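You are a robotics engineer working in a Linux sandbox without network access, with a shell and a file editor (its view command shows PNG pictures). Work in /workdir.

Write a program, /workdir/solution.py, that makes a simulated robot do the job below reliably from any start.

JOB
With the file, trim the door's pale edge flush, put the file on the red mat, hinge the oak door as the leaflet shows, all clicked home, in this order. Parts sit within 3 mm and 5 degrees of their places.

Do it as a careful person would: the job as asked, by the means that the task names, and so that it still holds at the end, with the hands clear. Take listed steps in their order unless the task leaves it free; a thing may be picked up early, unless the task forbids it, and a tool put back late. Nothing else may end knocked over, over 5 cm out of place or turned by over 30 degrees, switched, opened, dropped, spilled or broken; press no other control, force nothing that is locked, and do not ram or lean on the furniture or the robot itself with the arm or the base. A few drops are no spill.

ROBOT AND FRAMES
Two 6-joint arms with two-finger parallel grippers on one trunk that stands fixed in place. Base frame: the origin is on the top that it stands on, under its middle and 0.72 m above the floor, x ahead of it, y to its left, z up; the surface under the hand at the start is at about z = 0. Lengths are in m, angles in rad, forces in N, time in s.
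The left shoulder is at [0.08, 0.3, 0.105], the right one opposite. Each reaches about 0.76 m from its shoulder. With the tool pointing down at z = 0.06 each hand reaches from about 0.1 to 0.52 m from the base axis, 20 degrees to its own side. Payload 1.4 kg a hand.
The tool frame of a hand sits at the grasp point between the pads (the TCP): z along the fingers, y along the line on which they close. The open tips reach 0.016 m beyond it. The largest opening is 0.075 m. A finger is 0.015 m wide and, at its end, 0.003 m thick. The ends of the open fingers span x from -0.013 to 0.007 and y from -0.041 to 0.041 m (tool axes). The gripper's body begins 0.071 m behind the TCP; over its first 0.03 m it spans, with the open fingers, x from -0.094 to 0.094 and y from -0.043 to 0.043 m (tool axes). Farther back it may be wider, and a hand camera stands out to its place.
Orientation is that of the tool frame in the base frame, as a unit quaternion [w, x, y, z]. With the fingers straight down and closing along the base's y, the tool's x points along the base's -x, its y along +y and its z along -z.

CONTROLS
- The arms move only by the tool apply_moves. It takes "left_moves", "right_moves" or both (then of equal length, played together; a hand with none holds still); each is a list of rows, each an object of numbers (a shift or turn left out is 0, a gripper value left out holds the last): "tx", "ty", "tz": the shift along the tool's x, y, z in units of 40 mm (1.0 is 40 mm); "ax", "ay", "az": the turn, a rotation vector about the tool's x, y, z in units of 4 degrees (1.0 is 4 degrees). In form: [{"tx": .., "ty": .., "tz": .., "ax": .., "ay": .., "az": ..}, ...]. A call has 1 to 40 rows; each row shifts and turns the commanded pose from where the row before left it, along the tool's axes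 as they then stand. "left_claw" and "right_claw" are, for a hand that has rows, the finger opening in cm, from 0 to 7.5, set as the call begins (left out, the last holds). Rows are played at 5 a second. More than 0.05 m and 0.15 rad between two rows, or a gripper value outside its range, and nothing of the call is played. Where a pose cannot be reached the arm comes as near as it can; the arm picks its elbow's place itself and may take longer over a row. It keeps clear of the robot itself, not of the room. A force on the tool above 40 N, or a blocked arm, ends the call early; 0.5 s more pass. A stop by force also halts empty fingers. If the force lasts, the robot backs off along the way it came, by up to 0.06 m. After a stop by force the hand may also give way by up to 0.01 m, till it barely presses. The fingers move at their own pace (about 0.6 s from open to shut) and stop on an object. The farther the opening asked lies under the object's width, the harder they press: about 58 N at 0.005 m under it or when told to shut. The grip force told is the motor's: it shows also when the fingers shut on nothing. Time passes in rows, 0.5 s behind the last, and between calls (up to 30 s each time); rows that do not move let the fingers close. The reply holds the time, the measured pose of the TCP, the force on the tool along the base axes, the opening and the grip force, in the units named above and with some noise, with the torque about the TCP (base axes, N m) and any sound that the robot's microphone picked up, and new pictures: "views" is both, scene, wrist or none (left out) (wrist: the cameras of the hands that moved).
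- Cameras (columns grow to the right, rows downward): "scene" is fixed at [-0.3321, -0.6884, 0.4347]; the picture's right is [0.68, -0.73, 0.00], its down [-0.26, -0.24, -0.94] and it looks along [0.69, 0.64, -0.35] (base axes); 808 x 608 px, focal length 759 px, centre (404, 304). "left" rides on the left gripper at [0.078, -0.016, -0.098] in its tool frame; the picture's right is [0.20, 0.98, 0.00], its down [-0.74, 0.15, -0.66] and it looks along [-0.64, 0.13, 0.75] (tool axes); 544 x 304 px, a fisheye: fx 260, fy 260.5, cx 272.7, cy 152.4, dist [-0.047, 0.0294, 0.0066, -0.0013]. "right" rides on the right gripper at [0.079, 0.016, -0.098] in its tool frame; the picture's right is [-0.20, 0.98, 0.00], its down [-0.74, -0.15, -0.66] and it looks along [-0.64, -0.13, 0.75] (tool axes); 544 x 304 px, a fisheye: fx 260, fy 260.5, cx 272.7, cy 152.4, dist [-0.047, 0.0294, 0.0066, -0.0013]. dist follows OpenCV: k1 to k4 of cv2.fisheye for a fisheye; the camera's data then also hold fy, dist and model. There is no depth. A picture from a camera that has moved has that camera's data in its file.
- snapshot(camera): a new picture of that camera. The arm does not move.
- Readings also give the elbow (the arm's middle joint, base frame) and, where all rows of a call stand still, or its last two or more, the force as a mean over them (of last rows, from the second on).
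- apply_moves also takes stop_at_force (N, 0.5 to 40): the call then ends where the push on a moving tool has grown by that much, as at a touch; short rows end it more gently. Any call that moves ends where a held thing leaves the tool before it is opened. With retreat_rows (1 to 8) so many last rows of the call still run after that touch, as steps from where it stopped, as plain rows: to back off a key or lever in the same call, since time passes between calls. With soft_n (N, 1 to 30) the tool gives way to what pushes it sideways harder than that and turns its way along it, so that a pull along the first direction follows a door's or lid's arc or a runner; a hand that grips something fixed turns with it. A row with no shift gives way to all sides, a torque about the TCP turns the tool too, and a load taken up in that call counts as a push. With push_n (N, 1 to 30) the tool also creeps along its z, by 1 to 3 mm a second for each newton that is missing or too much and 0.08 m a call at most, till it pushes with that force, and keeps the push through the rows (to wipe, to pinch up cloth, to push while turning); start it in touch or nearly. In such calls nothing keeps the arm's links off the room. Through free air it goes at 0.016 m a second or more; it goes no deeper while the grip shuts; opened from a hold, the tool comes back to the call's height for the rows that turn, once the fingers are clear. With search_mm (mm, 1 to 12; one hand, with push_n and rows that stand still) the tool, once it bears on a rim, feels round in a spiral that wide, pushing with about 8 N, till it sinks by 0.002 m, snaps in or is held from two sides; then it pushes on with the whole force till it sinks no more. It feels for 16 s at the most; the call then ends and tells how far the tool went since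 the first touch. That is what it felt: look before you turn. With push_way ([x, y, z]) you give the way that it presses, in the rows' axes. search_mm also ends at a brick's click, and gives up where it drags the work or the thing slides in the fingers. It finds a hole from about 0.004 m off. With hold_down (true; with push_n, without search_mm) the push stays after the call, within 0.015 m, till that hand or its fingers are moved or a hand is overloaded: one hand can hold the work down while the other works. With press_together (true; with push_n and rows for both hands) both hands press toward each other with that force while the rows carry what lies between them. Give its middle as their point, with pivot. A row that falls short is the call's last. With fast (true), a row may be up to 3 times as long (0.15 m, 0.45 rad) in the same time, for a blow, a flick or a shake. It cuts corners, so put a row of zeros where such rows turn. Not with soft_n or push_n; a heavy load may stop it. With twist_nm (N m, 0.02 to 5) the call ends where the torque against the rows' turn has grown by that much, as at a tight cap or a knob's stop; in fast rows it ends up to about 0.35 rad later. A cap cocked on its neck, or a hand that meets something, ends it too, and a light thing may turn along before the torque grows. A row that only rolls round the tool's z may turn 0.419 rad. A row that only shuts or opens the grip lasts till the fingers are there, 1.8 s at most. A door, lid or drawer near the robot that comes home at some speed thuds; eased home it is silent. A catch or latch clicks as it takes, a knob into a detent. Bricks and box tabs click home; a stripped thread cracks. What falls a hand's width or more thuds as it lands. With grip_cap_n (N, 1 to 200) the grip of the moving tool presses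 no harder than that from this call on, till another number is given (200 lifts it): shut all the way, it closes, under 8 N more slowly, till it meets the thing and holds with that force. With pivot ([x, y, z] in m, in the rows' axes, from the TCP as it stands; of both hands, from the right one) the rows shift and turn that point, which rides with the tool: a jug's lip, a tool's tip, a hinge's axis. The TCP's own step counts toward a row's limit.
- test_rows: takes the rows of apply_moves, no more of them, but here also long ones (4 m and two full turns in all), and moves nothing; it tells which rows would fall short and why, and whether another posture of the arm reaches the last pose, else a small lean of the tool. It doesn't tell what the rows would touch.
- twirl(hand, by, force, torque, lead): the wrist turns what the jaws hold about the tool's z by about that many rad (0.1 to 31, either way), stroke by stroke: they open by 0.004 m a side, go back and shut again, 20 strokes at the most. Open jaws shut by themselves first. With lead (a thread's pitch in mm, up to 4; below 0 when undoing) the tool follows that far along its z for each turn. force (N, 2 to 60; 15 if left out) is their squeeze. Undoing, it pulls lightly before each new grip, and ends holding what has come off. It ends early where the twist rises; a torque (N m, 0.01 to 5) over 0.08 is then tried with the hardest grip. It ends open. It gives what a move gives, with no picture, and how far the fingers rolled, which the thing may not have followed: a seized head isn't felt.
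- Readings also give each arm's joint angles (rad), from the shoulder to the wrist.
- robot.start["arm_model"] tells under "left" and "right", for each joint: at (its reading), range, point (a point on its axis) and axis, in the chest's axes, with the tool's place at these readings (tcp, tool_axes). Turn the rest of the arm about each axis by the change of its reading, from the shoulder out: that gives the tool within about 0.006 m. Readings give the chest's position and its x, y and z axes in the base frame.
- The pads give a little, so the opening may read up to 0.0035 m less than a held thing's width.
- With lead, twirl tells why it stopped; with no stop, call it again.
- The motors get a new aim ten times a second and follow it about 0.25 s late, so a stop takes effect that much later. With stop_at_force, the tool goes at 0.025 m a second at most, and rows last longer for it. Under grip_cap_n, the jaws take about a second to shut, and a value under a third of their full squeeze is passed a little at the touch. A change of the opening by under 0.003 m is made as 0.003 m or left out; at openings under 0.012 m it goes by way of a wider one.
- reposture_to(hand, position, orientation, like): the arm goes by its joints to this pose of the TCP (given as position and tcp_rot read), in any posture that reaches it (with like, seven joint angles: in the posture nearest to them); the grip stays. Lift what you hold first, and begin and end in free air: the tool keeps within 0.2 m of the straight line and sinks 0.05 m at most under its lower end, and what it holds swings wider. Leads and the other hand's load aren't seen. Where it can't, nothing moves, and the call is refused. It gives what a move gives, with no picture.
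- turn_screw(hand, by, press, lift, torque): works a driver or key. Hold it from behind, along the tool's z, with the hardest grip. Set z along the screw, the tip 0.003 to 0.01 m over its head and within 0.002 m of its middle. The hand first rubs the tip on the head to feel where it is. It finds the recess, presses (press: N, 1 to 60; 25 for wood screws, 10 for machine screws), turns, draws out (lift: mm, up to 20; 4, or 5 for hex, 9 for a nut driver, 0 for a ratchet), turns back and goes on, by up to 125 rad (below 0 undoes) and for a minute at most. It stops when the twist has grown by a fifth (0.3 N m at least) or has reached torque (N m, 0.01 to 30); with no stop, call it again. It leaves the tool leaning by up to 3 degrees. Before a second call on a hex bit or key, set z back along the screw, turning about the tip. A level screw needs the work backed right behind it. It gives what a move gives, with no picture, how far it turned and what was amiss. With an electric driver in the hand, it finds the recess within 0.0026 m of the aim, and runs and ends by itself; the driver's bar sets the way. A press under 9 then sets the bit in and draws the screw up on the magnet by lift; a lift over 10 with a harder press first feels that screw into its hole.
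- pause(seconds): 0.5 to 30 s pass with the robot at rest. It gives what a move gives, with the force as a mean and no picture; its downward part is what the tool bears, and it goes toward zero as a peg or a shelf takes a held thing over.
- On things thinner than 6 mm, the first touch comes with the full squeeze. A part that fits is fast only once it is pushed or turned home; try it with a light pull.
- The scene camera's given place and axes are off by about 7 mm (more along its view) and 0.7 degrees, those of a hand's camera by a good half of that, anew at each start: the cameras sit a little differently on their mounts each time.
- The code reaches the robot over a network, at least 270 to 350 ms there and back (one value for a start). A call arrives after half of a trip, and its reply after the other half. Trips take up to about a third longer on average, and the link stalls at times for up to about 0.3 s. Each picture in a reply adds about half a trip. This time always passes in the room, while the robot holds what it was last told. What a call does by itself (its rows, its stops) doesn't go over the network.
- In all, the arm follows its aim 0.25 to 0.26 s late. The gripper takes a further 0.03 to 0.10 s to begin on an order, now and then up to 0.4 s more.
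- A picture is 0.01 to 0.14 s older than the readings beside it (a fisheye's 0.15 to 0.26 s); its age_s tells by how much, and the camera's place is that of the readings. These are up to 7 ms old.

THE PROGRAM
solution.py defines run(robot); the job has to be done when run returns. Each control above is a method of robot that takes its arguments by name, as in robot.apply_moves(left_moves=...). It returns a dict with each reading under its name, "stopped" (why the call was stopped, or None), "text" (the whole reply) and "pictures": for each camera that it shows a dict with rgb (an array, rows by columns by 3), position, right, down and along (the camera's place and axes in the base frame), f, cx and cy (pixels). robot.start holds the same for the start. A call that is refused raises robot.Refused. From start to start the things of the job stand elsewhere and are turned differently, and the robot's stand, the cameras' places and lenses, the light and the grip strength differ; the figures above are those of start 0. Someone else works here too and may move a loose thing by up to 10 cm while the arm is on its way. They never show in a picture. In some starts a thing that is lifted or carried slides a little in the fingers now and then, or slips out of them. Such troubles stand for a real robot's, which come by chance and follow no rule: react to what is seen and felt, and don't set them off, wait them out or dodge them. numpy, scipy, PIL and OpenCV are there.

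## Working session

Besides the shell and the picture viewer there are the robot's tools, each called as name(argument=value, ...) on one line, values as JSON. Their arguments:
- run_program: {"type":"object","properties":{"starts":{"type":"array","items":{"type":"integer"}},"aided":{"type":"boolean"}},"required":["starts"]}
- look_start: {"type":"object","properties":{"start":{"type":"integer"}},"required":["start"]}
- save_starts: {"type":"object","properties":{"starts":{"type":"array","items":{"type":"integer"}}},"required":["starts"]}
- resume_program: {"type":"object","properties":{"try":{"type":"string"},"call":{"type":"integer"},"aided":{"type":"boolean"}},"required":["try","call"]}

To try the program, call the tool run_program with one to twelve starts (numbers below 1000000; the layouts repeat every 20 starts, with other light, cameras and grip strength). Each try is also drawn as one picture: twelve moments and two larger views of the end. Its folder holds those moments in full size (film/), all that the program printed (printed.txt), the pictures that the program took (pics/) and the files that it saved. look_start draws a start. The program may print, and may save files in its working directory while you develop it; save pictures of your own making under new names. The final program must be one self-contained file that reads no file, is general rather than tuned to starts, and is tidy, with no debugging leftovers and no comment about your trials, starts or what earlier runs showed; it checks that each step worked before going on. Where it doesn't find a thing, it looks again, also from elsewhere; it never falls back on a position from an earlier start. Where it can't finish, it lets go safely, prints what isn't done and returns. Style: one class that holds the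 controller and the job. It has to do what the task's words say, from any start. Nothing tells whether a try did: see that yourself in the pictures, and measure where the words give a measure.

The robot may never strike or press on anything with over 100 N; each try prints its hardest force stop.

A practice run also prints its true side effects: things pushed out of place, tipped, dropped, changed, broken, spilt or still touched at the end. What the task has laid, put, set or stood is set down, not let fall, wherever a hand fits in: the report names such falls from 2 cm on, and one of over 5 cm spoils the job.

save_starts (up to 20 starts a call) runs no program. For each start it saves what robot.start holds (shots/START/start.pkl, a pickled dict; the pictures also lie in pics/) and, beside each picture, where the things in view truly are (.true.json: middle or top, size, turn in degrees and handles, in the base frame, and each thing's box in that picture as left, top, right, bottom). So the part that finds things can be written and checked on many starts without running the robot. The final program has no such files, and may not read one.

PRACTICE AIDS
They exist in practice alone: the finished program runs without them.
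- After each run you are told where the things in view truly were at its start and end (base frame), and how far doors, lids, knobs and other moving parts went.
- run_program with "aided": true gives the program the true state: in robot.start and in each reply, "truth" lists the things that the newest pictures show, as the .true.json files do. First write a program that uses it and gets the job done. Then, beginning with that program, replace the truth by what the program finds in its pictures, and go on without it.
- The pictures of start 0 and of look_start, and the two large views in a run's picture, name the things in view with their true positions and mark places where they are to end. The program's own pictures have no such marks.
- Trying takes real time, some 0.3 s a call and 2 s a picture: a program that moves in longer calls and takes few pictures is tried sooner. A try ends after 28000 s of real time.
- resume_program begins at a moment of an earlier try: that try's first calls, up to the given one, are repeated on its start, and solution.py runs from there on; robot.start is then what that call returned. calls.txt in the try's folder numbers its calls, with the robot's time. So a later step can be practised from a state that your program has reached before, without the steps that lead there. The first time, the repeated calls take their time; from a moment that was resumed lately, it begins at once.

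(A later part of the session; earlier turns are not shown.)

```bash
cd /workdir/runs; grep -v "^checkpoint" 027_start26/trace.txt | cut -c1-150 | sed -n '11,135p'
```

```text
36 v32 examine cover [74, 235, 19] t0 h-180 share 0.53 err [-0.6, -0.4, 0.5] t0 y-90.0
40 v35 examine file [8, -303, 29] t2 h28 share 0.71 err [-60.9, -34.6, 2.8] t1 y30.0
41 v36 hover file [-3, -304, 29] t1 h32 share 0.17 err [-68.7, -40.4, 2.8] t1 y30.0 moved [-10.7, -0.7, 0.0, -0.0, 0.0, 4.4]
46  shut miss [1.8, 0.8, 0.5, 0.0, -0.5, 0.1] w 0.0225
47    stretch [-0.14 -0.09] 30.0 2.126
48 v37  in hand [0.0, 0.0, 0.0] share 0.00 agree 0.83 [-129, -119, 63] t3 h30 err [-68.9, -39.3, -3.1] t3 y30.0
49 v38  in hand [0.0, 0.0, 0.0] share 0.00 agree 0.84 [-129, -119, 66] t3 h30 err [-69.3, -39.5, -3.1] t4 y29.0
50 v39  in hand [0.0, 0.0, 0.0] share 0.00 agree 0.82 [-128, -116, 70] t4 h30 err [-69.1, -38.8, -5.1] t4 y29.0
53    stroked [0.8, -1.7, 0.7, -0.5, -0.0, -0.2] F [0.4, 1.0, 5.2] w 0.0225
55    stroked [1.4, -1.1, 0.9, -0.4, -0.1, -0.0] F [-0.2, 2.1, 6.0] w 0.0225
57    stroked [1.6, -2.0, 0.4, -0.7, 0.1, -0.2] F [-1.3, 1.0, 4.3] w 0.0225
58    stretch [-0.1  -0.04] 50.0 1.766
59 v40  in hand [0.0, 0.0, 0.0] share -5.00 agree 0.89 [-141, -68, 73] t8 h50 err [-51.1, -60.5, -11.0] t8 y50.0
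60 v41  in hand [0.0, 0.0, 0.0] share -5.00 agree 0.88 [-140, -65, 70] t4 h50 err [-50.8, -60.9, -4.5] t4 y50.0
63    stroked [4.1, 2.3, 2.5, 0.2, -0.6, -0.3] F [0.4, 2.0, 7.2] w 0.0225
65    stroked [4.0, 2.9, 2.3, 0.2, -0.8, 0.0] F [-0.4, 1.9, 6.8] w 0.0225
67    stroked [3.7, 1.7, 2.1, 0.0, -0.6, 0.2] F [-1.0, 1.9, 6.1] w 0.0225
68    stretch [-0.05  0.01] 50.0 1.956
69 v42  in hand [0.0, 0.0, 0.0] share -11.00 agree 0.84 [-140, -22, 74] t9 h50 err [-50.9, -59.9, -6.0] t6 y50.0
70 v43  in hand [0.0, 0.0, 0.0] share -11.00 agree 0.81 [-140, -20, 69] t4 h50 err [-51.1, -60.8, 0.2] t1 y50.0
71 v44  in hand [0.0, 0.0, 0.0] share -12.00 agree 0.95 [2, -301, 41] t1 h30 err [-68.3, -40.0, 4.9] t3 y30.0
72 v45  in hand [0.0, 0.0, 0.0] share -13.00 agree 0.96 [2, -301, 41] t1 h30 err [-69.0, -40.0, 5.0] t3 y30.0
73 v46  in hand [0.0, 0.0, 0.0] share -15.00 agree 0.98 [2, -302, 42] t1 h30 err [-68.8, -40.2, 4.9] t3 y30.0
80 v48 examine file [10, -298, 29] t2 h30 share 0.69 err [-58.5, -33.8, 2.8] t1 y30.0
81 v49 hover file [-1, -303, 29] t2 h31 share 0.19 err [-68.4, -40.7, 2.8] t1 y30.0 moved [-11.2, -4.6, 0.0, 0.0, -0.0, 1.9]
83  shut miss [0.1, 0.3, 0.4, 0.0, 0.2, 0.1] w 0.0225
84    stretch [-0.05  0.01] 50.0 0.9
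85 v50  in hand [0.0, 0.0, 0.0] share 1.00 agree 0.77 [-144, -27, 64] t1 h50 err [-52.5, -61.8, -1.8] t3 y49.0
86 v51  in hand [0.0, 0.0, 0.0] share 1.00 agree 0.84 [-141, -24, 65] t3 h50 err [-52.3, -60.1, -4.5] t4 y49.0
87 v52  in hand [0.0, 0.0, 0.0] share 1.00 agree 0.84 [-140, -21, 72] t4 h50 err [-52.1, -60.9, -6.3] t6 y49.0
90    stroked [2.1, 2.6, 2.5, 0.1, -0.8, -0.0] F [-1.0, 1.8, 6.0] w 0.0225
92    stroked [2.5, 1.5, 2.3, -0.0, -0.5, -0.0] F [-1.6, -0.4, 6.3] w 0.0225
94    stroked [3.8, 1.3, 2.3, 0.0, -0.6, -0.3] F [-1.3, 1.2, 6.1] w 0.0225
95    stretch [-0.01  0.05] 50.0 0.96
96 v53  in hand [0.0, 0.0, 0.0] share -2.00 agree 0.87 [-140, 25, 74] t7 h50 err [-51.4, -60.3, -9.0] t6 y50.0
97 v54  in hand [0.0, 0.0, 0.0] share -2.00 agree 0.87 [-140, 24, 70] t4 h50 err [-52.2, -60.3, -4.6] t3 y50.0
100    stroked [1.4, 2.3, 2.6, 0.1, -0.3, -0.0] F [-0.7, 0.9, 5.2] w 0.0225
102    stroked [1.1, 1.8, 2.3, -0.0, -0.2, 0.0] F [-1.3, -0.2, 6.8] w 0.0225
104    stroked [1.4, 2.1, 2.3, -0.2, -0.3, -0.1] F [-0.8, 1.6, 5.4] w 0.0225
105    stretch [0.04 0.1 ] 50.0 0.831
106 v55  in hand [0.0, 0.0, 0.0] share -3.00 agree 0.88 [-141, 70, 71] t5 h50 err [-52.0, -61.2, -5.3] t4 y50.0
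109    stroked [1.3, 1.4, 2.5, -0.3, -0.4, -0.2] F [-0.4, 1.2, 5.7] w 0.0225
111    stroked [2.5, 0.8, 2.3, -0.5, -0.3, -0.3] F [-0.2, 2.2, 5.3] w 0.0225
113    stroked [1.6, 0.4, 2.2, -0.9, -0.2, -0.3] F [-0.8, 1.2, 5.1] w 0.0225
114    stretch [0.09 0.14] 50.0 0.819
115 v56  in hand [0.0, 0.0, 0.0] share -2.00 agree 0.86 [-140, 116, 74] t3 h50 err [-51.5, -60.8, -3.7] t3 y50.0
116 v57  in hand [0.0, 0.0, 0.0] share -2.00 agree 0.85 [-140, 115, 69] t3 h50 err [-51.9, -60.6, -3.0] t4 y50.0
119    stroked [-30.4, 18.9, -9.7, 1.5, 3.9, 4.6] F [-5.1, 5.5, 0.0] w 0.0225
121    stroked [-30.4, 18.3, -9.9, 1.5, 4.0, 4.9] F [-4.6, 6.4, 1.0] w 0.0225
123    stroked [-30.2, 19.1, -9.9, 1.4, 4.2, 4.7] F [-5.0, 6.5, 1.3] w 0.0225
125 v58  in hand [0.0, 0.0, 0.0] share -7.00 agree 0.88 [-6, -301, 39] t4 h29 err [-69.7, -38.9, -2.8] t2 y29.0
126 v59  in hand [0.0, 0.0, 0.0] share -7.00 agree 0.94 [-1, -300, 36] t1 h31 err [-68.2, -40.1, 3.7] t3 y31.0
127 v60  in hand [0.0, 0.0, 0.0] share -7.00 agree 0.95 [-1, -304, 41] t2 h30 err [-68.9, -38.9, 5.1] t3 y30.0
135 ridges [0, 0, 0, 1, 3, 3, 4, 4, 7, 6, 6, 4, 3, 0, 1, 0, 1, 2, 0, 1, 1, 1, 0, 0, 1, 2, 34, 38, 36]
138 v64 examine file [11, -301, 29] t2 h29 share 0.68 err [-60.1, -33.9, 2.8] t1 y30.0
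139 v65 hover file [0, -304, 29] t2 h32 share 0.17 err [-69.4, -40.4, 2.8] t1 y30.0 moved [-11.0, -3.5, 0.0, -0.0, -0.0, 2.6]
144  shut miss [0.4, 0.7, 0.6, 0.3, -0.1, -0.3] w 0.0225
145    stretch [0.09 0.14] 50.0 1.828
146 v66  in hand [0.0, 0.0, 0.0] share -6.00 agree 0.79 [-144, 111, 66] t9 h51 err [-51.2, -61.0, -5.3] t4 y50.0
147 v67  in hand [0.0, 0.0, 0.0] share -6.00 agree 0.86 [-139, 111, 63] t3 h50 err [-52.5, -60.7, 2.1] t2 y50.0
148 v68  in hand [0.0, 0.0, 0.0] share -6.00 agree 0.86 [-140, 114, 69] t3 h50 err [-52.4, -60.5, 2.6] t1 y50.0
151    stroked [-28.5, 21.1, -7.6, 2.5, 3.6, 4.4] F [-4.5, 5.6, 1.7] w 0.0223
153    stroked [-28.2, 21.4, -7.8, 2.5, 3.8, 4.4] F [-4.0, 5.7, 1.1] w 0.0223
155    stroked [-27.8, 20.0, -8.2, 2.5, 3.7, 4.1] F [-5.3, 4.9, 1.5] w 0.0223
157 v69  in hand [0.0, 0.0, 0.0] share -14.00 agree 0.93 [-5, -304, 44] t7 h29 err [-70.0, -39.4, -1.9] t2 y30.0
158 v70  in hand [0.0, 0.0, 0.0] share -15.00 agree 0.99 [3, -301, 42] t1 h30 err [-69.8, -39.2, 5.4] t3 y30.0
159 v71  in hand [0.0, 0.0, 0.0] share -17.00 agree 0.97 [2, -303, 42] t1 h30 err [-69.7, -39.2, 5.5] t4 y30.0
167 ridges [0, 0, 0, 1, 3, 3, 4, 4, 8, 6, 6, 3, 2, 1, 2, 1, 2, 1, 1, 0, 1, 2, 0, 0, 2, 3, 32, 39, 34]
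170 v75 examine file [13, -300, 29] t2 h29 share 0.65 err [-58.9, -34.2, 2.9] t1 y30.0
171 v76 hover file [0, -304, 29] t2 h31 share 0.19 err [-69.5, -40.8, 2.9] t1 y30.0 moved [-12.1, -4.1, 0.0, 0.0, 0.0, 2.1]
175  shut miss [0.2, -0.4, 0.4, 0.1, -0.0, -0.2] w 0.0225
176    stretch [0.09 0.14] 50.0 0.96
177 v77  in hand [0.0, 0.0, 0.0] share -3.00 agree 0.82 [-144, 110, 63] t5 h51 err [-51.8, -61.1, -4.5] t3 y50.0
178 v78  in hand [0.0, 0.0, 0.0] share -3.00 agree 0.84 [-139, 111, 66] t3 h50 err [-52.5, -60.0, -1.1] t2 y50.0
179 v79  in hand [0.0, 0.0, 0.0] share -3.00 agree 0.85 [-140, 114, 67] t3 h50 err [-52.1, -60.4, -0.8] t1 y50.0
182    stroked [-27.9, 22.0, -5.0, 2.5, 3.3, 4.3] F [-5.0, 5.4, 2.2] w 0.0223
184    stroked [-28.2, 21.6, -5.0, 2.4, 3.7, 4.4] F [-2.5, 6.5, 1.2] w 0.0223
186    stroked [-27.9, 20.0, -5.2, 2.2, 3.7, 4.0] F [-3.9, 4.9, 1.8] w 0.0223
188 v80  in hand [0.0, 0.0, 0.0] share -7.00 agree 0.91 [-7, -302, 40] t3 h30 err [-70.1, -39.4, 4.1] t3 y30.0
189 v81  in hand [0.0, 0.0, 0.0] share -9.00 agree 0.93 [0, -301, 42] t2 h30 err [-70.2, -39.3, 5.6] t3 y30.0
190 v82  in hand [0.0, 0.0, 0.0] share -10.00 agree 0.96 [2, -302, 43] t1 h30 err [-69.2, -39.5, 6.1] t4 y30.0
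197 ridges [0, 0, 0, 2, 1, 4, 5, 4, 8, 6, 5, 3, 3, 2, 2, 3, 1, 3, 0, 0, 0, 0, 0, 0, 2, 2, 28, 34, 29]
199 v86 examine file [12, -299, 29] t2 h29 share 0.66 err [-59.0, -32.8, 2.8] t1 y30.0
200 v87 hover file [0, -303, 29] t2 h31 share 0.18 err [-69.5, -39.6, 2.8] t1 y30.0 moved [-12.1, -4.1, 0.0, 0.0, -0.0, 2.3]
205  shut miss [0.8, 0.9, 0.2, 0.1, -0.1, -0.1] w 0.0225
206    stretch [0.09 0.14] 50.0 2.144
207 v88  in hand [0.0, 0.0, 0.0] share -2.00 agree 0.83 [-145, 110, 66] t5 h51 err [-50.5, -60.8, -4.3] t3 y50.0
208 v89  in hand [0.0, 0.0, 0.0] share -2.00 agree 0.83 [-140, 111, 64] t3 h50 err [-52.3, -60.3, -2.7] t2 y49.0
209 v90  in hand [0.0, 0.0, 0.0] share -2.00 agree 0.84 [-140, 116, 70] t4 h50 err [-52.2, -59.9, -3.5] t2 y49.0
212    stroked [-29.1, 20.7, -6.4, 2.0, 3.6, 4.6] F [-4.0, 5.9, 1.0] w 0.0225
214    stroked [-28.8, 21.2, -6.8, 2.2, 3.8, 4.5] F [-4.5, 4.7, 0.9] w 0.0225
216    stroked [-28.3, 20.6, -6.9, 1.7, 3.8, 4.3] F [-4.0, 4.5, 1.2] w 0.0225
218 v91  in hand [0.0, 0.0, 0.0] share -3.00 agree 0.86 [-6, -299, 37] t2 h30 err [-70.4, -39.3, 0.7] t1 y30.0
219 v92  in hand [0.0, 0.0, 0.0] share -3.00 agree 0.91 [-3, -302, 36] t2 h30 err [-70.3, -39.6, 3.1] t3 y31.0
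220 v93  in hand [0.0, 0.0, 0.0] share -3.00 agree 0.93 [1, -305, 41] t1 h30 err [-70.0, -39.2, 3.5] t3 y30.0
228 ridges [0, 0, 0, 2, 3, 4, 6, 4, 8, 7, 5, 4, 3, 1, 2, 1, 1, 2, 0, 0, 0, 1, 0, 0, 2, 2, 4, 2, 2]
231 v97 examine file [11, -300, 29] t2 h30 share 0.69 err [-60.2, -34.2, 2.8] t1 y30.0
231 PLAN hinge [-119, 234, 17] t0 h0 c 3.4 left g 1 y0 p24 s0 -> [28, -85, 50] t0 h0 y-0 p24 s0 final
233 v98 hover hinge [-119, 235, 17] t0 h0 share 0.19 err [0.0, 0.1, -0.0] t0 y-90.0 moved [-0.5, 1.0, 0.0, 0.0, 0.0, -0.2]
236  shut miss [-0.1, 0.5, 0.3, -0.1, -0.4, -0.0] w 0.0155
238 v99  in hand [0.9, -0.3, -1.8] share 0.22 agree 0.88 [25, -84, 63] t2 h-0 err [-2.8, 0.9, 1.3] t3 y-90.0
239 v100  in hand [-0.0, -0.0, -0.1] share 0.16 agree 0.85 [29, -87, 78] t1 h-0 err [-4.3, -0.3, 2.3] t3 y-90.0
240 v101  in hand [-0.0, 0.1, -0.2] share 0.18 agree 0.88 [27, -82, 63] t1 h0 err [-3.3, 0.1, 1.6] t1 y-90.0
242    shake [3.7, -0.7, 2.6, 0.0, -1.1, -0.1] F [0.7, -0.8, 8.0] w 0.0155
244    shake [0.1, -4.6, -7.6, -0.1, 0.2, -0.2] F [-1.6, 1.9, 2.4] w 0.0155
245    shake [-1.9, -3.2, 2.3, -0.7, 0.1, -0.2] F [-1.1, 0.0, 7.4] w 0.0155
247 v102  in hand [-0.3, -0.6, 0.4] share 0.15 agree 0.90 [27, -86, 60] t2 h0 err [-1.3, 0.2, 0.9] t2 y-90.0
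248 v103  in hand [-0.1, -0.1, -0.0] share 0.12 agree 0.90 [26, -85, 70] t0 h0 err [-1.3, 0.4, 1.1] t0 y-90.0
250    shake [0.5, -1.0, -7.2, 0.3, 0.0, 0.3] F [1.2, -1.0, 3.7] w 0.0155
251    shake [-1.1, -2.1, 2.5, -0.6, -0.3, 0.0] F [-0.5, 0.0, 4.7] w 0.0155
253 v104  in hand [-0.0, -0.2, 0.0] share 0.13 agree 0.91 [23, -84, 66] t1 h0 err [-1.3, 0.4, 2.1] t1 y-90.0
254 v105  in hand [0.1, -0.0, 0.1] share 0.13 agree 0.90 [26, -86, 73] t1 h0 err [-2.0, 0.7, 0.9] t0 y-90.0
255 v106  in hand [-0.1, -0.1, 0.0] share 0.14 agree 0.87 [25, -86, 68] t0 h-0 err [-1.4, 0.4, 1.3] t0 y-91.0
257    shake [1.5, -1.1, -6.9, 0.3, 0.2, 0.2] F [2.0, -1.9, 3.8] w 0.0155
258    shake [-0.9, -1.8, 2.9, -0.3, -0.2, -0.3] F [-1.6, 0.2, 3.8] w 0.0155
260 v107  in hand [-0.0, -0.0, 0.0] share 0.16 agree 0.92 [28, -83, 64] t1 h0 err [-1.2, 0.2, 1.8] t1 y-90.0
261 v108  in hand [0.1, 0.0, 0.1] share 0.14 agree 0.92 [29, -85, 71] t0 h0 err [-1.8, -0.1, 1.3] t0 y-90.0
262 v109  in hand [-0.0, 0.0, -0.0] share 0.14 agree 0.90 [28, -86, 67] t0 h0 err [-1.5, 0.3, 1.2] t0 y-90.0
264    shake [0.0, -1.2, -7.4, 0.2, 0.3, 0.2] F [0.2, 0.0, 2.9] w 0.0155
265    shake [0.4, -1.2, 2.7, -0.3, -0.4, -0.0] F [0.4, -0.5, 5.8] w 0.0155
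267 v110  in hand [-0.1, 0.1, 0.0] share 0.16 agree 0.90 [25, -84, 68] t1 h-0 err [-1.9, -0.3, 1.4] t1 y-91.0
269    shake [-2.0, 1.8, 1.4, 0.2, 0.2, -0.2] F [-1.4, 1.7, 4.5] w 0.0155
271    shake [-1.6, -1.7, -8.3, 0.1, 0.7, 0.1] F [1.4, -2.2, 4.5] w 0.0155
272    shake [0.7, -2.3, 1.7, -0.7, -0.4, 0.0] F [-0.9, 0.3, 4.0] w 0.0155
277 v112 examine hinge [28, -85, 50] t0 h-0 share 0.26 err [-1.4, 0.7, -0.7] t0 y-90.0
```

```bash
cd /workdir/runs; grep -v "^checkpoint" 027_start26/trace.txt | cut -c1-140 | sed -n '136,260p' | sed 's/agree 0\.[89][0-9] //; s/  */ /g'
```

```text
277 PLAN hinge [28, -85, 50] t0 h-0 c 0.7 right g 0 y-0 p16 s-0 -> [28, -85, 50] t0 h0 y-0 p16 s0 final
279 v113 hover hinge [29, -85, 50] t0 h-0 share 0.24 err [-0.3, 1.0, -0.7] t0 y-90.0 moved [1.1, 0.2, 0.0, -0.0, -0.0, 0.0]
284 shut miss [2.4, 0.1, 3.4, 0.4, -0.3, -0.1] w 0.0154
286 v114 in hand [0.6, 0.3, 0.2] share 0.18 [27, -87, 65] t1 h-0 err [0.1, 1.1, -0.2] t1 y-90.0
287 v115 in hand [0.1, -0.2, 0.2] share 0.17 [27, -85, 66] t0 h0 err [0.2, 1.6, -0.7] t0 y-90.0
289 shake [1.6, 0.5, -9.0, -0.5, 0.1, -0.3] F [0.7, 0.1, 3.1] w 0.0154
290 shake [1.2, 1.5, 0.4, 0.2, -0.4, -0.1] F [0.1, -0.1, 5.5] w 0.0154
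293 PLAN hinge [-119, 335, 18] t0 h0 c 0.7 left g 0 y0 p4 s0 -> [28, 85, 50] t0 h0 y-0 p4 s0 final
295 v116 hover hinge [-120, 335, 18] t0 h0 share 0.20 err [-0.3, -0.4, 0.5] t0 y-90.0 moved [-0.3, -0.1, -0.0, 0.0, 0.0, 0.1]
299 shut miss [0.5, 0.0, 1.3, 0.0, -0.2, -0.3] w 0.0155
301 v117 in hand [-0.7, -1.5, 1.0] share 0.20 [27, 86, 73] t1 h-0 err [-1.9, -0.3, 1.3] t0 y-90.0
302 v118 in hand [0.1, -0.1, 0.0] share 0.19 [27, 87, 65] t1 h0 err [-2.2, -0.3, 1.2] t1 y-90.0
303 v119 in hand [0.1, -0.1, 0.1] share 0.20 [26, 85, 68] t0 h-0 err [-2.3, -0.4, 1.5] t1 y-90.0
305 shake [0.0, -0.8, -7.4, 0.2, 0.4, 0.1] F [-1.9, -0.5, 1.8] w 0.0155
306 shake [-0.4, -1.3, 2.0, -0.2, -0.0, 0.1] F [-0.7, -0.2, 6.1] w 0.0155
308 v120 in hand [0.0, -0.3, 0.2] share 0.18 [27, 85, 70] t0 h0 err [-1.6, 0.4, 1.2] t0 y-90.0
310 shake [1.3, -0.3, -7.5, 0.2, 0.2, 0.2] F [-0.7, 0.2, 1.9] w 0.0155
311 shake [0.0, -0.6, 2.5, -0.2, -0.1, -0.0] F [-0.2, -0.4, 6.0] w 0.0155
313 v121 in hand [0.1, -0.2, 0.3] share 0.19 [31, 88, 69] t0 h0 err [-0.7, 0.4, 0.5] t0 y-90.0
315 shake [-0.9, 1.9, 1.3, 0.5, -0.0, 0.0] F [0.9, -0.4, 7.9] w 0.0155
317 shake [-0.8, -1.3, -8.8, 0.2, 0.6, -0.2] F [-0.7, 0.5, 1.5] w 0.0155
318 shake [1.5, -1.4, 1.1, -0.3, -0.5, 0.0] F [0.1, -0.2, 6.8] w 0.0155
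321 PLAN pin [0, 210, 17] t0 h117 c 1.0 left g 1 y-18 p20 s0 -> [18, -109, 53] t0 h-60 y-60 p20 s0 final
322 v122 hover pin [1, 210, 17] t0 h-18 share 0.21 err [0.8, -0.2, -0.8] t0 y-90.0 moved [0.6, 0.0, 0.0, 0.0, 0.0, 0.0]
324 shut miss [0.2, 0.1, -0.4, -0.1, 0.4, -0.2] w 0.0111
326 v123 in hand [-0.2, -0.1, 1.1] share -0.13 [16, -109, 70] t2 h-60 err [-0.9, 1.8, -0.2] t0 y-132.0
326 yaw -0.085 1.5
328 shake [-0.7, -1.2, -4.1, -0.0, 0.3, -0.3] F [-0.9, 0.5, 3.5] w 0.0111
329 shake [-0.4, -1.7, -0.4, -0.4, 0.1, -0.2] F [1.2, -1.3, 7.3] w 0.0111
330 push 9 [-0.0, -2.1, 7.3, -0.5, 0.1, -0.2] F [1.0, -0.9, 8.1] w 0.0111
331 push 13 [0.5, -3.2, 7.2, -0.6, -0.1, -0.2] F [0.0, 0.7, 11.1] w 0.0111
332 push 17 [0.9, -3.8, 7.2, -0.5, 0.0, -0.2] F [1.7, -0.8, 16.1] w 0.0111
333 !! heard: snap
333 push 21 [1.0, -3.9, 4.3, -0.2, 0.3, -0.3] F [-0.6, 0.5, 17.5] w 0.0111
336 PLAN pin [1, 254, 17] t0 h148 c 0.9 left g 1 y-2 p12 s0 -> [18, -61, 53] t0 h-45 y-45 p12 s0 final
337 v124 hover pin [0, 255, 17] t0 h-2 share 0.39 err [0.4, -0.2, -1.0] t0 y-90.0 moved [-0.2, 0.5, 0.0, 0.0, 0.0, 0.0]
340 shut miss [-0.3, -0.3, -0.2, -0.1, 0.3, -0.1] w 0.0113
342 v125 in hand [-0.6, -0.3, 1.5] share -0.15 [17, -62, 72] t2 h-45 err [-1.0, 0.5, -0.3] t1 y-132.0
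342 yaw -0.085 0.0
344 shake [0.7, -0.3, -3.3, 0.2, -0.0, -0.1] F [-0.1, -0.2, 4.3] w 0.0111
345 shake [0.4, -0.5, -2.1, -0.0, -0.1, -0.2] F [-1.7, 0.5, 3.4] w 0.0111
346 push 9 [0.7, -0.7, 6.2, -0.0, -0.2, -0.1] F [-0.1, -0.7, 7.4] w 0.0111
347 push 13 [1.4, -1.2, 5.8, -0.2, -0.4, -0.2] F [0.5, -0.3, 13.4] w 0.0111
348 push 17 [1.5, -1.6, 5.7, -0.2, -0.3, -0.2] F [-0.7, 0.5, 14.7] w 0.0111
349 !! heard: snap
349 push 21 [2.1, -2.4, 2.6, 0.0, -0.0, -0.3] F [-0.2, -1.2, 18.4] w 0.0111
352 PLAN pin [0, 344, 17] t0 h-154 c 0.7 left g 1 y11 p8 s-0 -> [18, 61, 53] t0 h-15 y-15 p8 s0 final
353 v126 hover pin [0, 345, 17] t0 h11 share 0.45 err [0.4, -0.4, -1.0] t0 y-90.0 moved [-0.1, 0.2, 0.0, 0.0, 0.0, 0.0]
358 shut miss [0.1, 0.0, -0.5, -0.0, -0.1, 0.0] w 0.0113
360 v127 in hand [-0.5, -0.0, 0.0] share -0.10 [18, 60, 73] t0 h-15 err [-0.3, 0.2, -1.8] t0 y-116.0
360 yaw 0.085 0.5
362 shake [0.7, -0.8, -3.4, -0.0, -0.0, -0.1] F [-0.5, -0.3, 4.7] w 0.0113
363 shake [0.5, -1.6, -2.2, -0.3, 0.1, -0.2] F [0.6, -1.5, 4.0] w 0.0113
364 push 9 [0.8, -1.5, 5.5, -0.3, -0.0, 0.0] F [0.4, 0.0, 6.7] w 0.0113
365 push 13 [1.1, -2.2, 5.3, -0.3, -0.1, -0.0] F [0.6, -0.3, 10.6] w 0.0113
366 push 17 [1.7, -2.7, 4.7, -0.2, -0.1, -0.1] F [-0.5, 0.8, 15.6] w 0.0113
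367 !! heard: snap
367 push 21 [1.9, -3.1, 1.5, -0.1, 0.1, -0.1] F [-0.5, 0.5, 18.4] w 0.0113
370 PLAN pin [0, 300, 17] t0 h163 c 0.7 left g 0 y-2 p-0 s0 -> [18, 109, 53] t0 h-30 y-30 p0 s0 final
371 v128 hover pin [0, 300, 17] t0 h-2 share 0.39 err [0.3, -0.4, -1.0] t0 y-90.0 moved [-0.1, 0.0, 0.0, 0.0, 0.0, 0.0]
374 shut miss [-0.3, 0.8, -0.0, -0.1, 0.2, -0.1] w 0.0113
376 v129 in hand [2.7, 1.2, -7.3] share 0.16 [15, 109, 76] t8 h-30 err [-3.4, 2.0, -2.3] t1 y-117.0
377 v130 in hand [1.2, 1.3, 0.4] share 0.12 [19, 110, 74] t1 h-30 err [-4.6, 2.8, -3.0] t6 y-117.0
377 yaw 0.085 0.5
379 shake [0.3, 0.6, -1.9, 0.3, 0.1, 0.1] F [1.0, -0.5, 7.5] w 0.0113
381 shake [-1.4, 1.7, -5.1, 0.9, 0.8, -0.1] F [-1.1, 1.1, 3.3] w 0.0113
382 shake [-1.9, 0.5, -2.4, 0.7, 0.5, -0.1] F [0.5, 0.7, 4.9] w 0.0113
383 push 9 [-2.2, 0.7, 3.5, 0.5, 0.2, -0.0] F [0.3, -1.2, 9.0] w 0.0113
384 push 13 [-2.6, 1.0, 3.1, 0.6, 0.3, -0.0] F [1.0, -0.3, 14.0] w 0.0113
385 push 17 [-2.9, 1.3, 3.0, 0.4, 0.0, -0.2] F [0.1, 0.0, 16.5] w 0.0113
386 push 21 [-3.2, 1.4, 3.1, 0.4, 0.1, -0.1] F [-1.1, 0.1, 20.0] w 0.0113
387 push 25 [-3.6, 1.7, 3.0, 0.4, 0.2, -0.4] F [-1.4, -0.1, 24.0] w 0.0113
389 v131 in hand [-0.3, -0.4, 5.3] share 0.09 agree 0.55 [13, 118, 74] t7 h-29 err [-3.8, 2.4, -3.1] t9 y-116.0
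390 v132 in hand [-3.9, -3.8, 2.7] share 0.27 agree 0.56 [17, 114, 76] t5 h-30 err [-0.1, 0.3, 0.1] t9 y-117.0
391 v133 in hand [-1.2, 1.7, 0.9] share 0.26 agree 0.57 [18, 114, 73] t2 h-30 err [0.6, 0.1, -2.2] t5 y-117.0
391 yaw 0.085 6.0
393 shake [1.7, 6.5, 6.7, 1.5, -1.0, -0.1] F [0.8, 6.9, 13.2] w 0.0113
395 shake [3.2, 9.3, 6.8, 2.3, -1.4, -0.3] F [-0.9, 6.7, 11.7] w 0.0113
397 shake [4.3, 11.9, 6.8, 2.9, -1.5, -0.2] F [1.0, 7.2, 12.4] w 0.0115
399 v134 in hand [-1.8, 0.4, -6.6] share -0.05 agree 0.51 [24, 81, 67] t12 h-30 err [2.6, -1.8, -2.0] t4 y-117.0
400 v135 in hand [-0.0, -2.4, -6.7] share 0.02 agree 0.55 [21, 96, 71] t9 h-30 err [0.9, -0.3, 0.7] t2 y-116.0
401 v136 in hand [-1.0, -0.7, -6.5] share 0.07 agree 0.58 [19, 105, 70] t7 h-30 err [1.5, -0.4, -0.9] t3 y-116.0
401 yaw 0.085 16.0
403 shake [5.9, -1.3, 4.6, -0.6, -1.9, 0.0] F [3.0, -3.3, 10.3] w 0.0113
405 shake [6.5, -0.9, 4.9, -0.4, -2.3, -0.0] F [3.2, -2.1, 10.7] w 0.0113
407 shake [-11.7, 21.7, 1.4, 5.2, 2.8, -0.5] F [1.3, 0.2, 7.8] w 0.0113
409 !! left hand out of reach, approached as far as the arm can: row 1 (row 1: joint 4 at its end (1 is at the shoulder); short by 0.014 m 
410 v137 in hand [0.4, -0.6, 0.8] share 0.34 agree 0.59 [-93, 96, 70] t3 h-0 err [1.1, -0.7, -0.8] t4 y-86.0
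411 v138 in hand [-0.0, -0.1, 0.1] share 0.31 agree 0.55 [-92, 92, 70] t1 h-0 err [0.8, -0.0, -0.6] t2 y-86.0
412 v139 in hand [0.2, -0.3, -1.4] share 0.30 agree 0.58 [-91, 90, 73] t1 h0 err [0.3, -0.2, -0.2] t2 y-86.0
418 look v140 agree 0.36 twist [-0.1, -1.2, -0.2]
419 v141 examine pin [-80, 87, 61] t119 h-176 share 0.04 err [-10.1, -0.8, -0.1] t94 y-97.0
420 look v142 agree 0.39 twist [0.3, -0.1, 0.0]
423 look v145 agree 0.37 twist [0.0, -1.4, -0.1]
424 v146 examine pin [-69, 87, 64] t90 h-7 share 0.42 err [-1.1, -0.9, 2.4] t94 y-97.0
424 PLAN pin [-69, 87, 64] t90 h-7 c 5.5 left g 0 y-7 p2 s-0 -> [-45, 385, 24] t90 h75 y120 p2 s-0 stage
425 v147 hover pin [-69, 88, 64] t90 h173 share 0.32 err [-1.3, -0.1, 2.4] t94 y-97.0 moved [-0.1, 0.8, 0.0, 0.0, 0.0, 0.0]
430 shut miss [0.6, -0.6, 0.1, -0.3, -0.1, 0.0] w 0.0115
432 v148 in hand [0.5, -2.9, -1.4] share 0.24 [-46, 386, 39] t89 h120 err [2.5, -1.5, 3.3] t94 y28.0
433 v149 in hand [-1.3, -2.0, -1.3] share 0.23 agree 1.00 [-46, 386, 39] t89 h117 err [1.4, -0.7, 5.8] t95 y28.0
440 v151 examine pin [-46, 385, 25] t90 h-59 share 0.45 err [0.2, 0.0, 1.1] t91 y29.0
440 PLAN pin [-46, 385, 25] t90 h-59 c 2.8 left g 1 y121 p-50 s-0 -> [18, 109, 53] t0 h-30 y-30 p40 s0 final
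441 v152 hover pin [-46, 385, 25] t90 h121 share 0.35 err [0.1, -0.0, 1.1] t91 y29.0 moved [-0.0, -0.1, 0.0, 0.0, -0.0, 0.0]
442 !! stopped in row 4 (left hand): the force on the tool passed its limit at 40 N (the readings are from after the stop); the commanded po
447 v154 examine pin [-46, 385, 25] t90 h-59 share 0.44 err [0.1, -0.0, 0.9] t91 y29.0
447 PLAN pin [-46, 385, 25] t90 h-59 c 3.6 left g 1 y-59 p42 s0 -> [18, 109, 53] t0 h75 y75 p-48 s0 final
449 v155 hover pin [-47, 386, 25] t90 h-59 share 0.05 err [-0.1, 1.5, 0.9] t91 y29.0 moved [-0.1, 1.5, 0.0, 0.0, -0.0, 0.0]
451 v157 examine pin [-47, 385, 25] t90 h-59 share 0.43 err [-0.1, 0.0, 1.5] t91 y29.0
451 PLAN pin [-47, 385, 25] t90 h-59 c 3.6 left g 1 y-59 p42 s0 -> [18, 109, 53] t0 h75 y75 p-48 s0 final
453 v158 hover pin [-47, 387, 25] t90 h-59 share 0.05 err [-0.6, 2.5, 1.5] t91 y29.0 moved [-0.5, 2.5, 0.0, -0.0, -0.0, 0.0]
455 v160 examine pin [-47, 385, 25] t90 h-58 share 0.44 err [0.0, 0.2, 1.0] t91 y29.0
455 PLAN pin [-47, 385, 25] t90 h-58 c 3.5 left g 1 y-58 p42 s0 -> [18, 109, 53] t0 h75 y75 p-48 s0 final
457 v161 hover pin [-47, 386, 25] t90 h-58 share 0.06 err [-0.0, 1.5, 1.0] t91 y29.0 moved [-0.0, 1.3, 0.0, -0.0, -0.0, 0.0]
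459 v163 examine pin [-46, 385, 25] t90 h-59 share 0.40 err [0.2, 0.1, 0.8] t91 y29.0
459 PLAN pin [-46, 385, 25] t90 h-59 c 3.6 left g 1 y-59 p42 s0 -> [18, 109, 53] t0 h75 y75 p-48 s0 final
461 v164 hover pin [-46, 386, 25] t90 h-59 share 0.07 err [0.1, 1.3, 0.8] t91 y29.0 moved [-0.1, 1.2, 0.0, 0.0, 0.0, 0.0]
463 v166 examine pin [-47, 385, 25] t90 h-59 share 0.41 err [-0.0, 0.1, 1.0] t91 y29.0
463 PLAN pin [-47, 385, 25] t90 h-59 c 3.6 left g 1 y-59 p42 s0 -> [18, 109, 53] t0 h75 y75 p-48 s0 final
465 v167 hover pin [-47, 387, 25] t90 h-59 share 0.07 err [-0.2, 1.6, 1.0] t91 y29.0 moved [-0.2, 1.5, 0.0, -0.0, -0.0, 0.0]
467 v169 examine pin [-47, 385, 25] t90 h-58 share 0.41 err [0.1, 0.1, 0.8] t91 y29.0
467 PLAN pin [-47, 385, 25] t90 h-58 c 3.6 left g 1 y-58 p42 s0 -> [18, 109, 53] t0 h75 y75 p-48 s0 final
469 v170 hover pin [-47, 386, 25] t90 h-58 share 0.09 err [0.1, 1.2, 0.8] t91 y29.0 moved [-0.0, 1.1, 0.0, 0.0, 0.0, 0.0]
474 shut miss [-0.0, -0.4, -0.0, -0.0, -0.2, -0.3] w 0.0115
477 v171 in hand [-0.3, -0.7, 0.9] share 0.15 agree 0.55 [19, 109, 73] t1 h76 err [0.5, -1.0, -1.8] t2 y177.0
477 yaw 0.085 -3.5
```

```bash
cd /workdir/runs
grep -E "PLAN|!!|ridges|stretch|examine (hinge|pin|cover)|hover (hinge|pin|cover)" 027_start27/trace.txt | cut -c1-130 | sed 's/agree 0\.[89][0-9] //; s/  */ /g; s/, /,/g' | sed -n '1,75p'
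```

```text
19 v15 examine hinge [-200,351,11] t0 h13 share 0.30 err [-0.3,-0.6,0.1] t1 y-76.0
21 v17 examine hinge [-119,234,18] t0 h0 share 0.31 err [0.1,-0.5,0.5] t0 y-90.0
23 v19 examine pin [1,254,17] t0 h-118 share 0.29 err [0.8,-0.7,-0.9] t0 y-90.0
25 v21 examine pin [1,299,17] t0 h-59 share 0.30 err [0.7,-0.6,-0.9] t0 y-90.0
27 v23 examine pin [1,344,18] t0 h66 share 0.27 err [0.6,-0.6,-0.6] t0 y-90.0
29 v25 examine pin [-132,189,27] t180 h-70 share -0.04 err [-132.4,-20.5,10.6] t0 y-90.0
31 v25 examine pin False share 0.00 no truth
33 v27 examine pin [0,209,18] t0 h16 share 0.28 err [0.4,-0.6,-0.6] t0 y-90.0
35 v29 examine cover [75,235,19] t0 h-180 share 0.50 err [-0.3,-0.5,0.5] t0 y-90.0
37 v31 examine cover [74,285,19] t0 h-0 share 0.50 err [-0.7,-0.2,0.8] t0 y-90.0
50 stretch [-0.14 -0.09] 50.0 0.75
61 stretch [-0.1 -0.04] 55.0 0.82
70 stretch [-0.05 0.01] 60.0 0.897
79 stretch [-0.01 0.05] 60.0 0.912
88 stretch [0.04 0.1 ] 60.0 0.913
98 stretch [0.09 0.14] 65.0 1.169
118 ridges [27,24,26,16,2,2,5,7,9,7,7,5,2,0,1,1,1,1,3,1,0,1,0,0,1,1,26,33,27]
128 stretch [-0.14 -0.09] 50.0 1.41
139 stretch [0.09 0.14] 50.0 1.96
150 ridges [0,0,0,1,2,2,2,4,5,5,3,2,0,0,1,1,1,2,1,0,0,1,0,0,1,0,28,33,28]
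160 stretch [0.09 0.14] 50.0 1.922
182 ridges [0,0,0,1,2,3,3,3,7,5,2,2,1,0,1,1,0,1,0,0,0,1,0,0,1,0,27,33,29]
192 stretch [0.09 0.14] 50.0 1.618
214 ridges [0,0,0,1,1,2,3,3,6,5,4,3,1,1,1,1,0,1,1,0,1,1,1,0,1,0,28,34,28]
224 stretch [0.09 0.14] 50.0 1.047
246 ridges [0,0,0,2,2,2,3,2,6,5,4,2,2,0,1,0,1,1,1,1,0,1,0,0,0,1,2,1,1]
248 PLAN hinge [-200,351,11] t0 h13 c 4.0 left g 0 y13 p-20 s-0 -> [28,-85,50] t0 h60 y60 p-20 s0 stage
249 v96 hover hinge [-200,350,11] t0 h13 share 0.29 err [-0.3,-1.2,0.1] t1 y-77.0 moved [-0.1,-0.5,0.0,-0.0,0.0,-0.2]
327 v118 examine hinge [27,85,50] t0 h60 share 0.36 err [-0.0,-0.2,-0.2] t0 y-30.0
327 PLAN hinge [27,85,50] t0 h60 c 1.0 left g 0 y60 p12 s-0 -> [28,-85,50] t0 h0 y-0 p12 s0 final
328 v119 hover hinge [28,86,50] t0 h60 share 0.28 err [0.3,0.6,-0.2] t0 y-30.0 moved [0.3,0.8,0.0,0.0,-0.0,0.1]
341 PLAN hinge [-119,234,18] t0 h0 c 3.1 left g 1 y0 p-4 s0 -> [28,85,50] t0 h0 y-0 p-4 s0 final
342 v121 hover hinge [-119,234,18] t0 h-0 share 0.24 err [0.5,-0.9,0.5] t0 y-90.0 moved [0.4,-0.2,0.0,0.0,-0.0,-0.4]
355 PLAN pin [1,299,17] t0 h-59 c 0.8 left g 1 y16 p12 s-0 -> [18,-109,53] t0 h-60 y-60 p12 s0 final
356 v123 hover pin [1,299,17] t0 h16 share 0.38 err [0.5,-0.7,-0.9] t0 y-90.0 moved [-0.2,-0.1,0.0,0.0,0.0,0.0]
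412 v135 examine pin [-94,-88,63] t0 h-28 share 0.19 err [-0.8,-1.1,0.7] t0 y-105.0
417 v140 examine pin [-94,-88,62] t0 h-28 share 0.21 err [-0.6,-1.2,0.3] t0 y-105.0
417 PLAN pin [-94,-88,62] t0 h-28 c 0.4 right g 0 y62 p8 s-0 -> [18,-109,53] t0 h45 y45 p8 s0 final
419 v141 hover pin [-93,-88,62] t0 h62 share 0.46 err [0.2,-1.2,0.3] t0 y-105.0 moved [0.8,0.0,0.0,0.0,0.0,0.0]
462 v153 examine pin [-93,-89,62] t0 h-2 share 0.44 err [0.4,-0.8,-0.4] t0 y-107.0
462 PLAN pin [-93,-89,62] t0 h-2 c 0.4 right g 0 y58 p8 s-0 -> [18,-109,53] t0 h45 y45 p8 s0 final
463 v154 hover pin [-93,-89,62] t0 h58 share 0.48 err [0.3,-0.7,-0.4] t0 y-107.0 moved [-0.1,0.1,0.0,0.0,0.0,0.0]
483 !! stopped in row 8 (right hand): the force on the tool passed its limit at 40 N (the readings are from after the stop); the c
513 v165 examine pin [-92,-89,62] t0 h24 share 0.43 err [-0.1,-1.1,-0.3] t0 y-108.0
513 PLAN pin [-92,-89,62] t0 h24 c 0.4 right g 0 y54 p8 s-0 -> [18,-109,53] t0 h45 y45 p8 s0 final
514 v166 hover pin [-92,-89,62] t0 h54 share 0.46 err [-0.1,-0.9,-0.3] t0 y-108.0 moved [-0.0,0.3,0.0,0.0,0.0,0.0]
528 v170 examine pin [-83,-76,59] t75 h-128 share 0.30 err [0.6,-0.5,2.1] t91 y-28.0
528 PLAN pin [-83,-76,59] t75 h-128 c 2.3 left g 1 y52 p-43 s-0 -> [18,-109,53] t0 h-60 y-60 p32 s0 final
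530 v171 hover pin [-84,-76,59] t75 h52 share 0.25 err [-0.3,-0.8,2.1] t91 y-28.0 moved [-0.9,-0.3,0.0,-0.0,-0.0,-0.0]
540 v173 examine pin [-82,-76,56] t90 h57 share 0.35 err [0.4,-0.8,-1.3] t91 y-32.0
540 PLAN pin [-82,-76,56] t90 h57 c 5.7 right g 0 y57 p6 s-0 -> [-90,-90,57] t90 h75 y120 p6 s-0 stage
542 v174 hover pin [-81,-76,56] t90 h-123 share 0.40 err [1.0,-0.6,-1.3] t91 y-32.0 moved [0.6,0.2,0.0,-0.0,0.0,0.0]
554 v177 examine pin [-90,-90,57] t90 h119 share 0.52 err [0.4,-0.4,1.3] t91 y32.0
554 PLAN pin [-90,-90,57] t90 h119 c 3.1 left g 1 y-61 p50 s0 -> [18,-109,53] t0 h-150 y-150 p-40 s0 final
556 v178 hover pin [-92,-88,57] t90 h119 share 0.03 err [-1.4,2.0,1.3] t91 y32.0 moved [-1.8,2.4,0.0,0.0,0.0,0.0]
558 v180 examine pin [-89,-90,55] t90 h119 share 0.33 err [1.0,-0.2,-0.5] t91 y32.0
558 PLAN pin [-89,-90,55] t90 h119 c 3.7 left g 1 y-61 p50 s0 -> [18,-109,53] t0 h-150 y-150 p-40 s0 final
559 v181 hover pin [-89,-92,55] t90 h119 share 0.11 err [1.5,-2.0,-0.5] t91 y32.0 moved [0.5,-1.8,0.0,0.0,-0.0,-0.0]
612 v195 examine pin [-89,-90,57] t90 h119 share 0.53 err [-0.8,-0.8,0.6] t91 y31.0
612 PLAN pin [-89,-90,57] t90 h119 c 3.1 left g 1 y-61 p50 s0 -> [18,-109,53] t0 h-150 y-150 p-40 s0 final
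613 v196 hover pin [-90,-89,57] t90 h119 share 0.09 err [-1.2,-0.3,0.6] t91 y31.0 moved [-0.3,0.5,0.0,-0.0,0.0,-0.0]
651 v207 examine pin [-130,285,29] t0 h58 share 0.32 err [0.2,-0.0,-1.3] t0 y30.0
651 PLAN pin [-130,285,29] t0 h58 c 1.1 left g 0 y88 p-8 s-0 -> [18,-109,53] t0 h60 y60 p-8 s0 final
652 v208 hover pin [-130,285,29] t0 h88 share 0.48 err [0.3,0.0,-1.3] t0 y30.0 moved [0.1,0.1,0.0,0.0,0.0,0.0]
702 v219 examine pin [-89,-1,61] t0 h-41 share 0.40 err [-0.8,-0.7,-0.7] t0 y-59.0
702 PLAN pin [-89,-1,61] t0 h-41 c 0.5 right g 0 y64 p12 s-0 -> [18,-109,53] t0 h45 y45 p12 s0 final
704 v220 hover pin [-89,0,61] t0 h64 share 0.42 err [-0.7,-0.3,-0.7] t0 y-59.0 moved [0.1,0.5,0.0,0.0,0.0,0.0]
730 v226 examine pin [-80,-90,57] t90 h-177 share 0.11 err [-11.0,-1.5,-0.2] t91 y-87.0
735 v231 examine pin [-68,-89,57] t90 h3 share 0.55 err [-0.6,-0.9,0.1] t91 y-87.0
735 PLAN pin [0,209,18] t0 h16 c 0.8 left g 1 y1 p12 s0 -> [18,-109,53] t0 h-60 y-60 p12 s0 final
737 v232 hover pin [0,209,18] t0 h1 share 0.29 err [-0.6,-1.0,-0.6] t0 y-90.0 moved [-0.1,-0.4,0.0,0.0,0.0,0.0]
791 v241 examine pin [-91,1,62] t0 h-46 share 0.41 err [-0.2,-0.2,-0.3] t0 y-93.0
791 PLAN pin [-91,1,62] t0 h-46 c 0.4 left g 0 y-46 p8 s-0 -> [18,-61,53] t0 h-45 y-45 p8 s0 final
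792 v242 hover pin [-91,1,62] t0 h-46 share 0.40 err [-0.3,0.4,-0.3] t0 y-93.0 moved [-0.1,0.5,0.0,0.0,0.0,0.0]
807 v246 examine pin [-84,-7,57] t90 h-48 share 0.42 err [-0.0,1.0,0.3] t91 y-139.0
```

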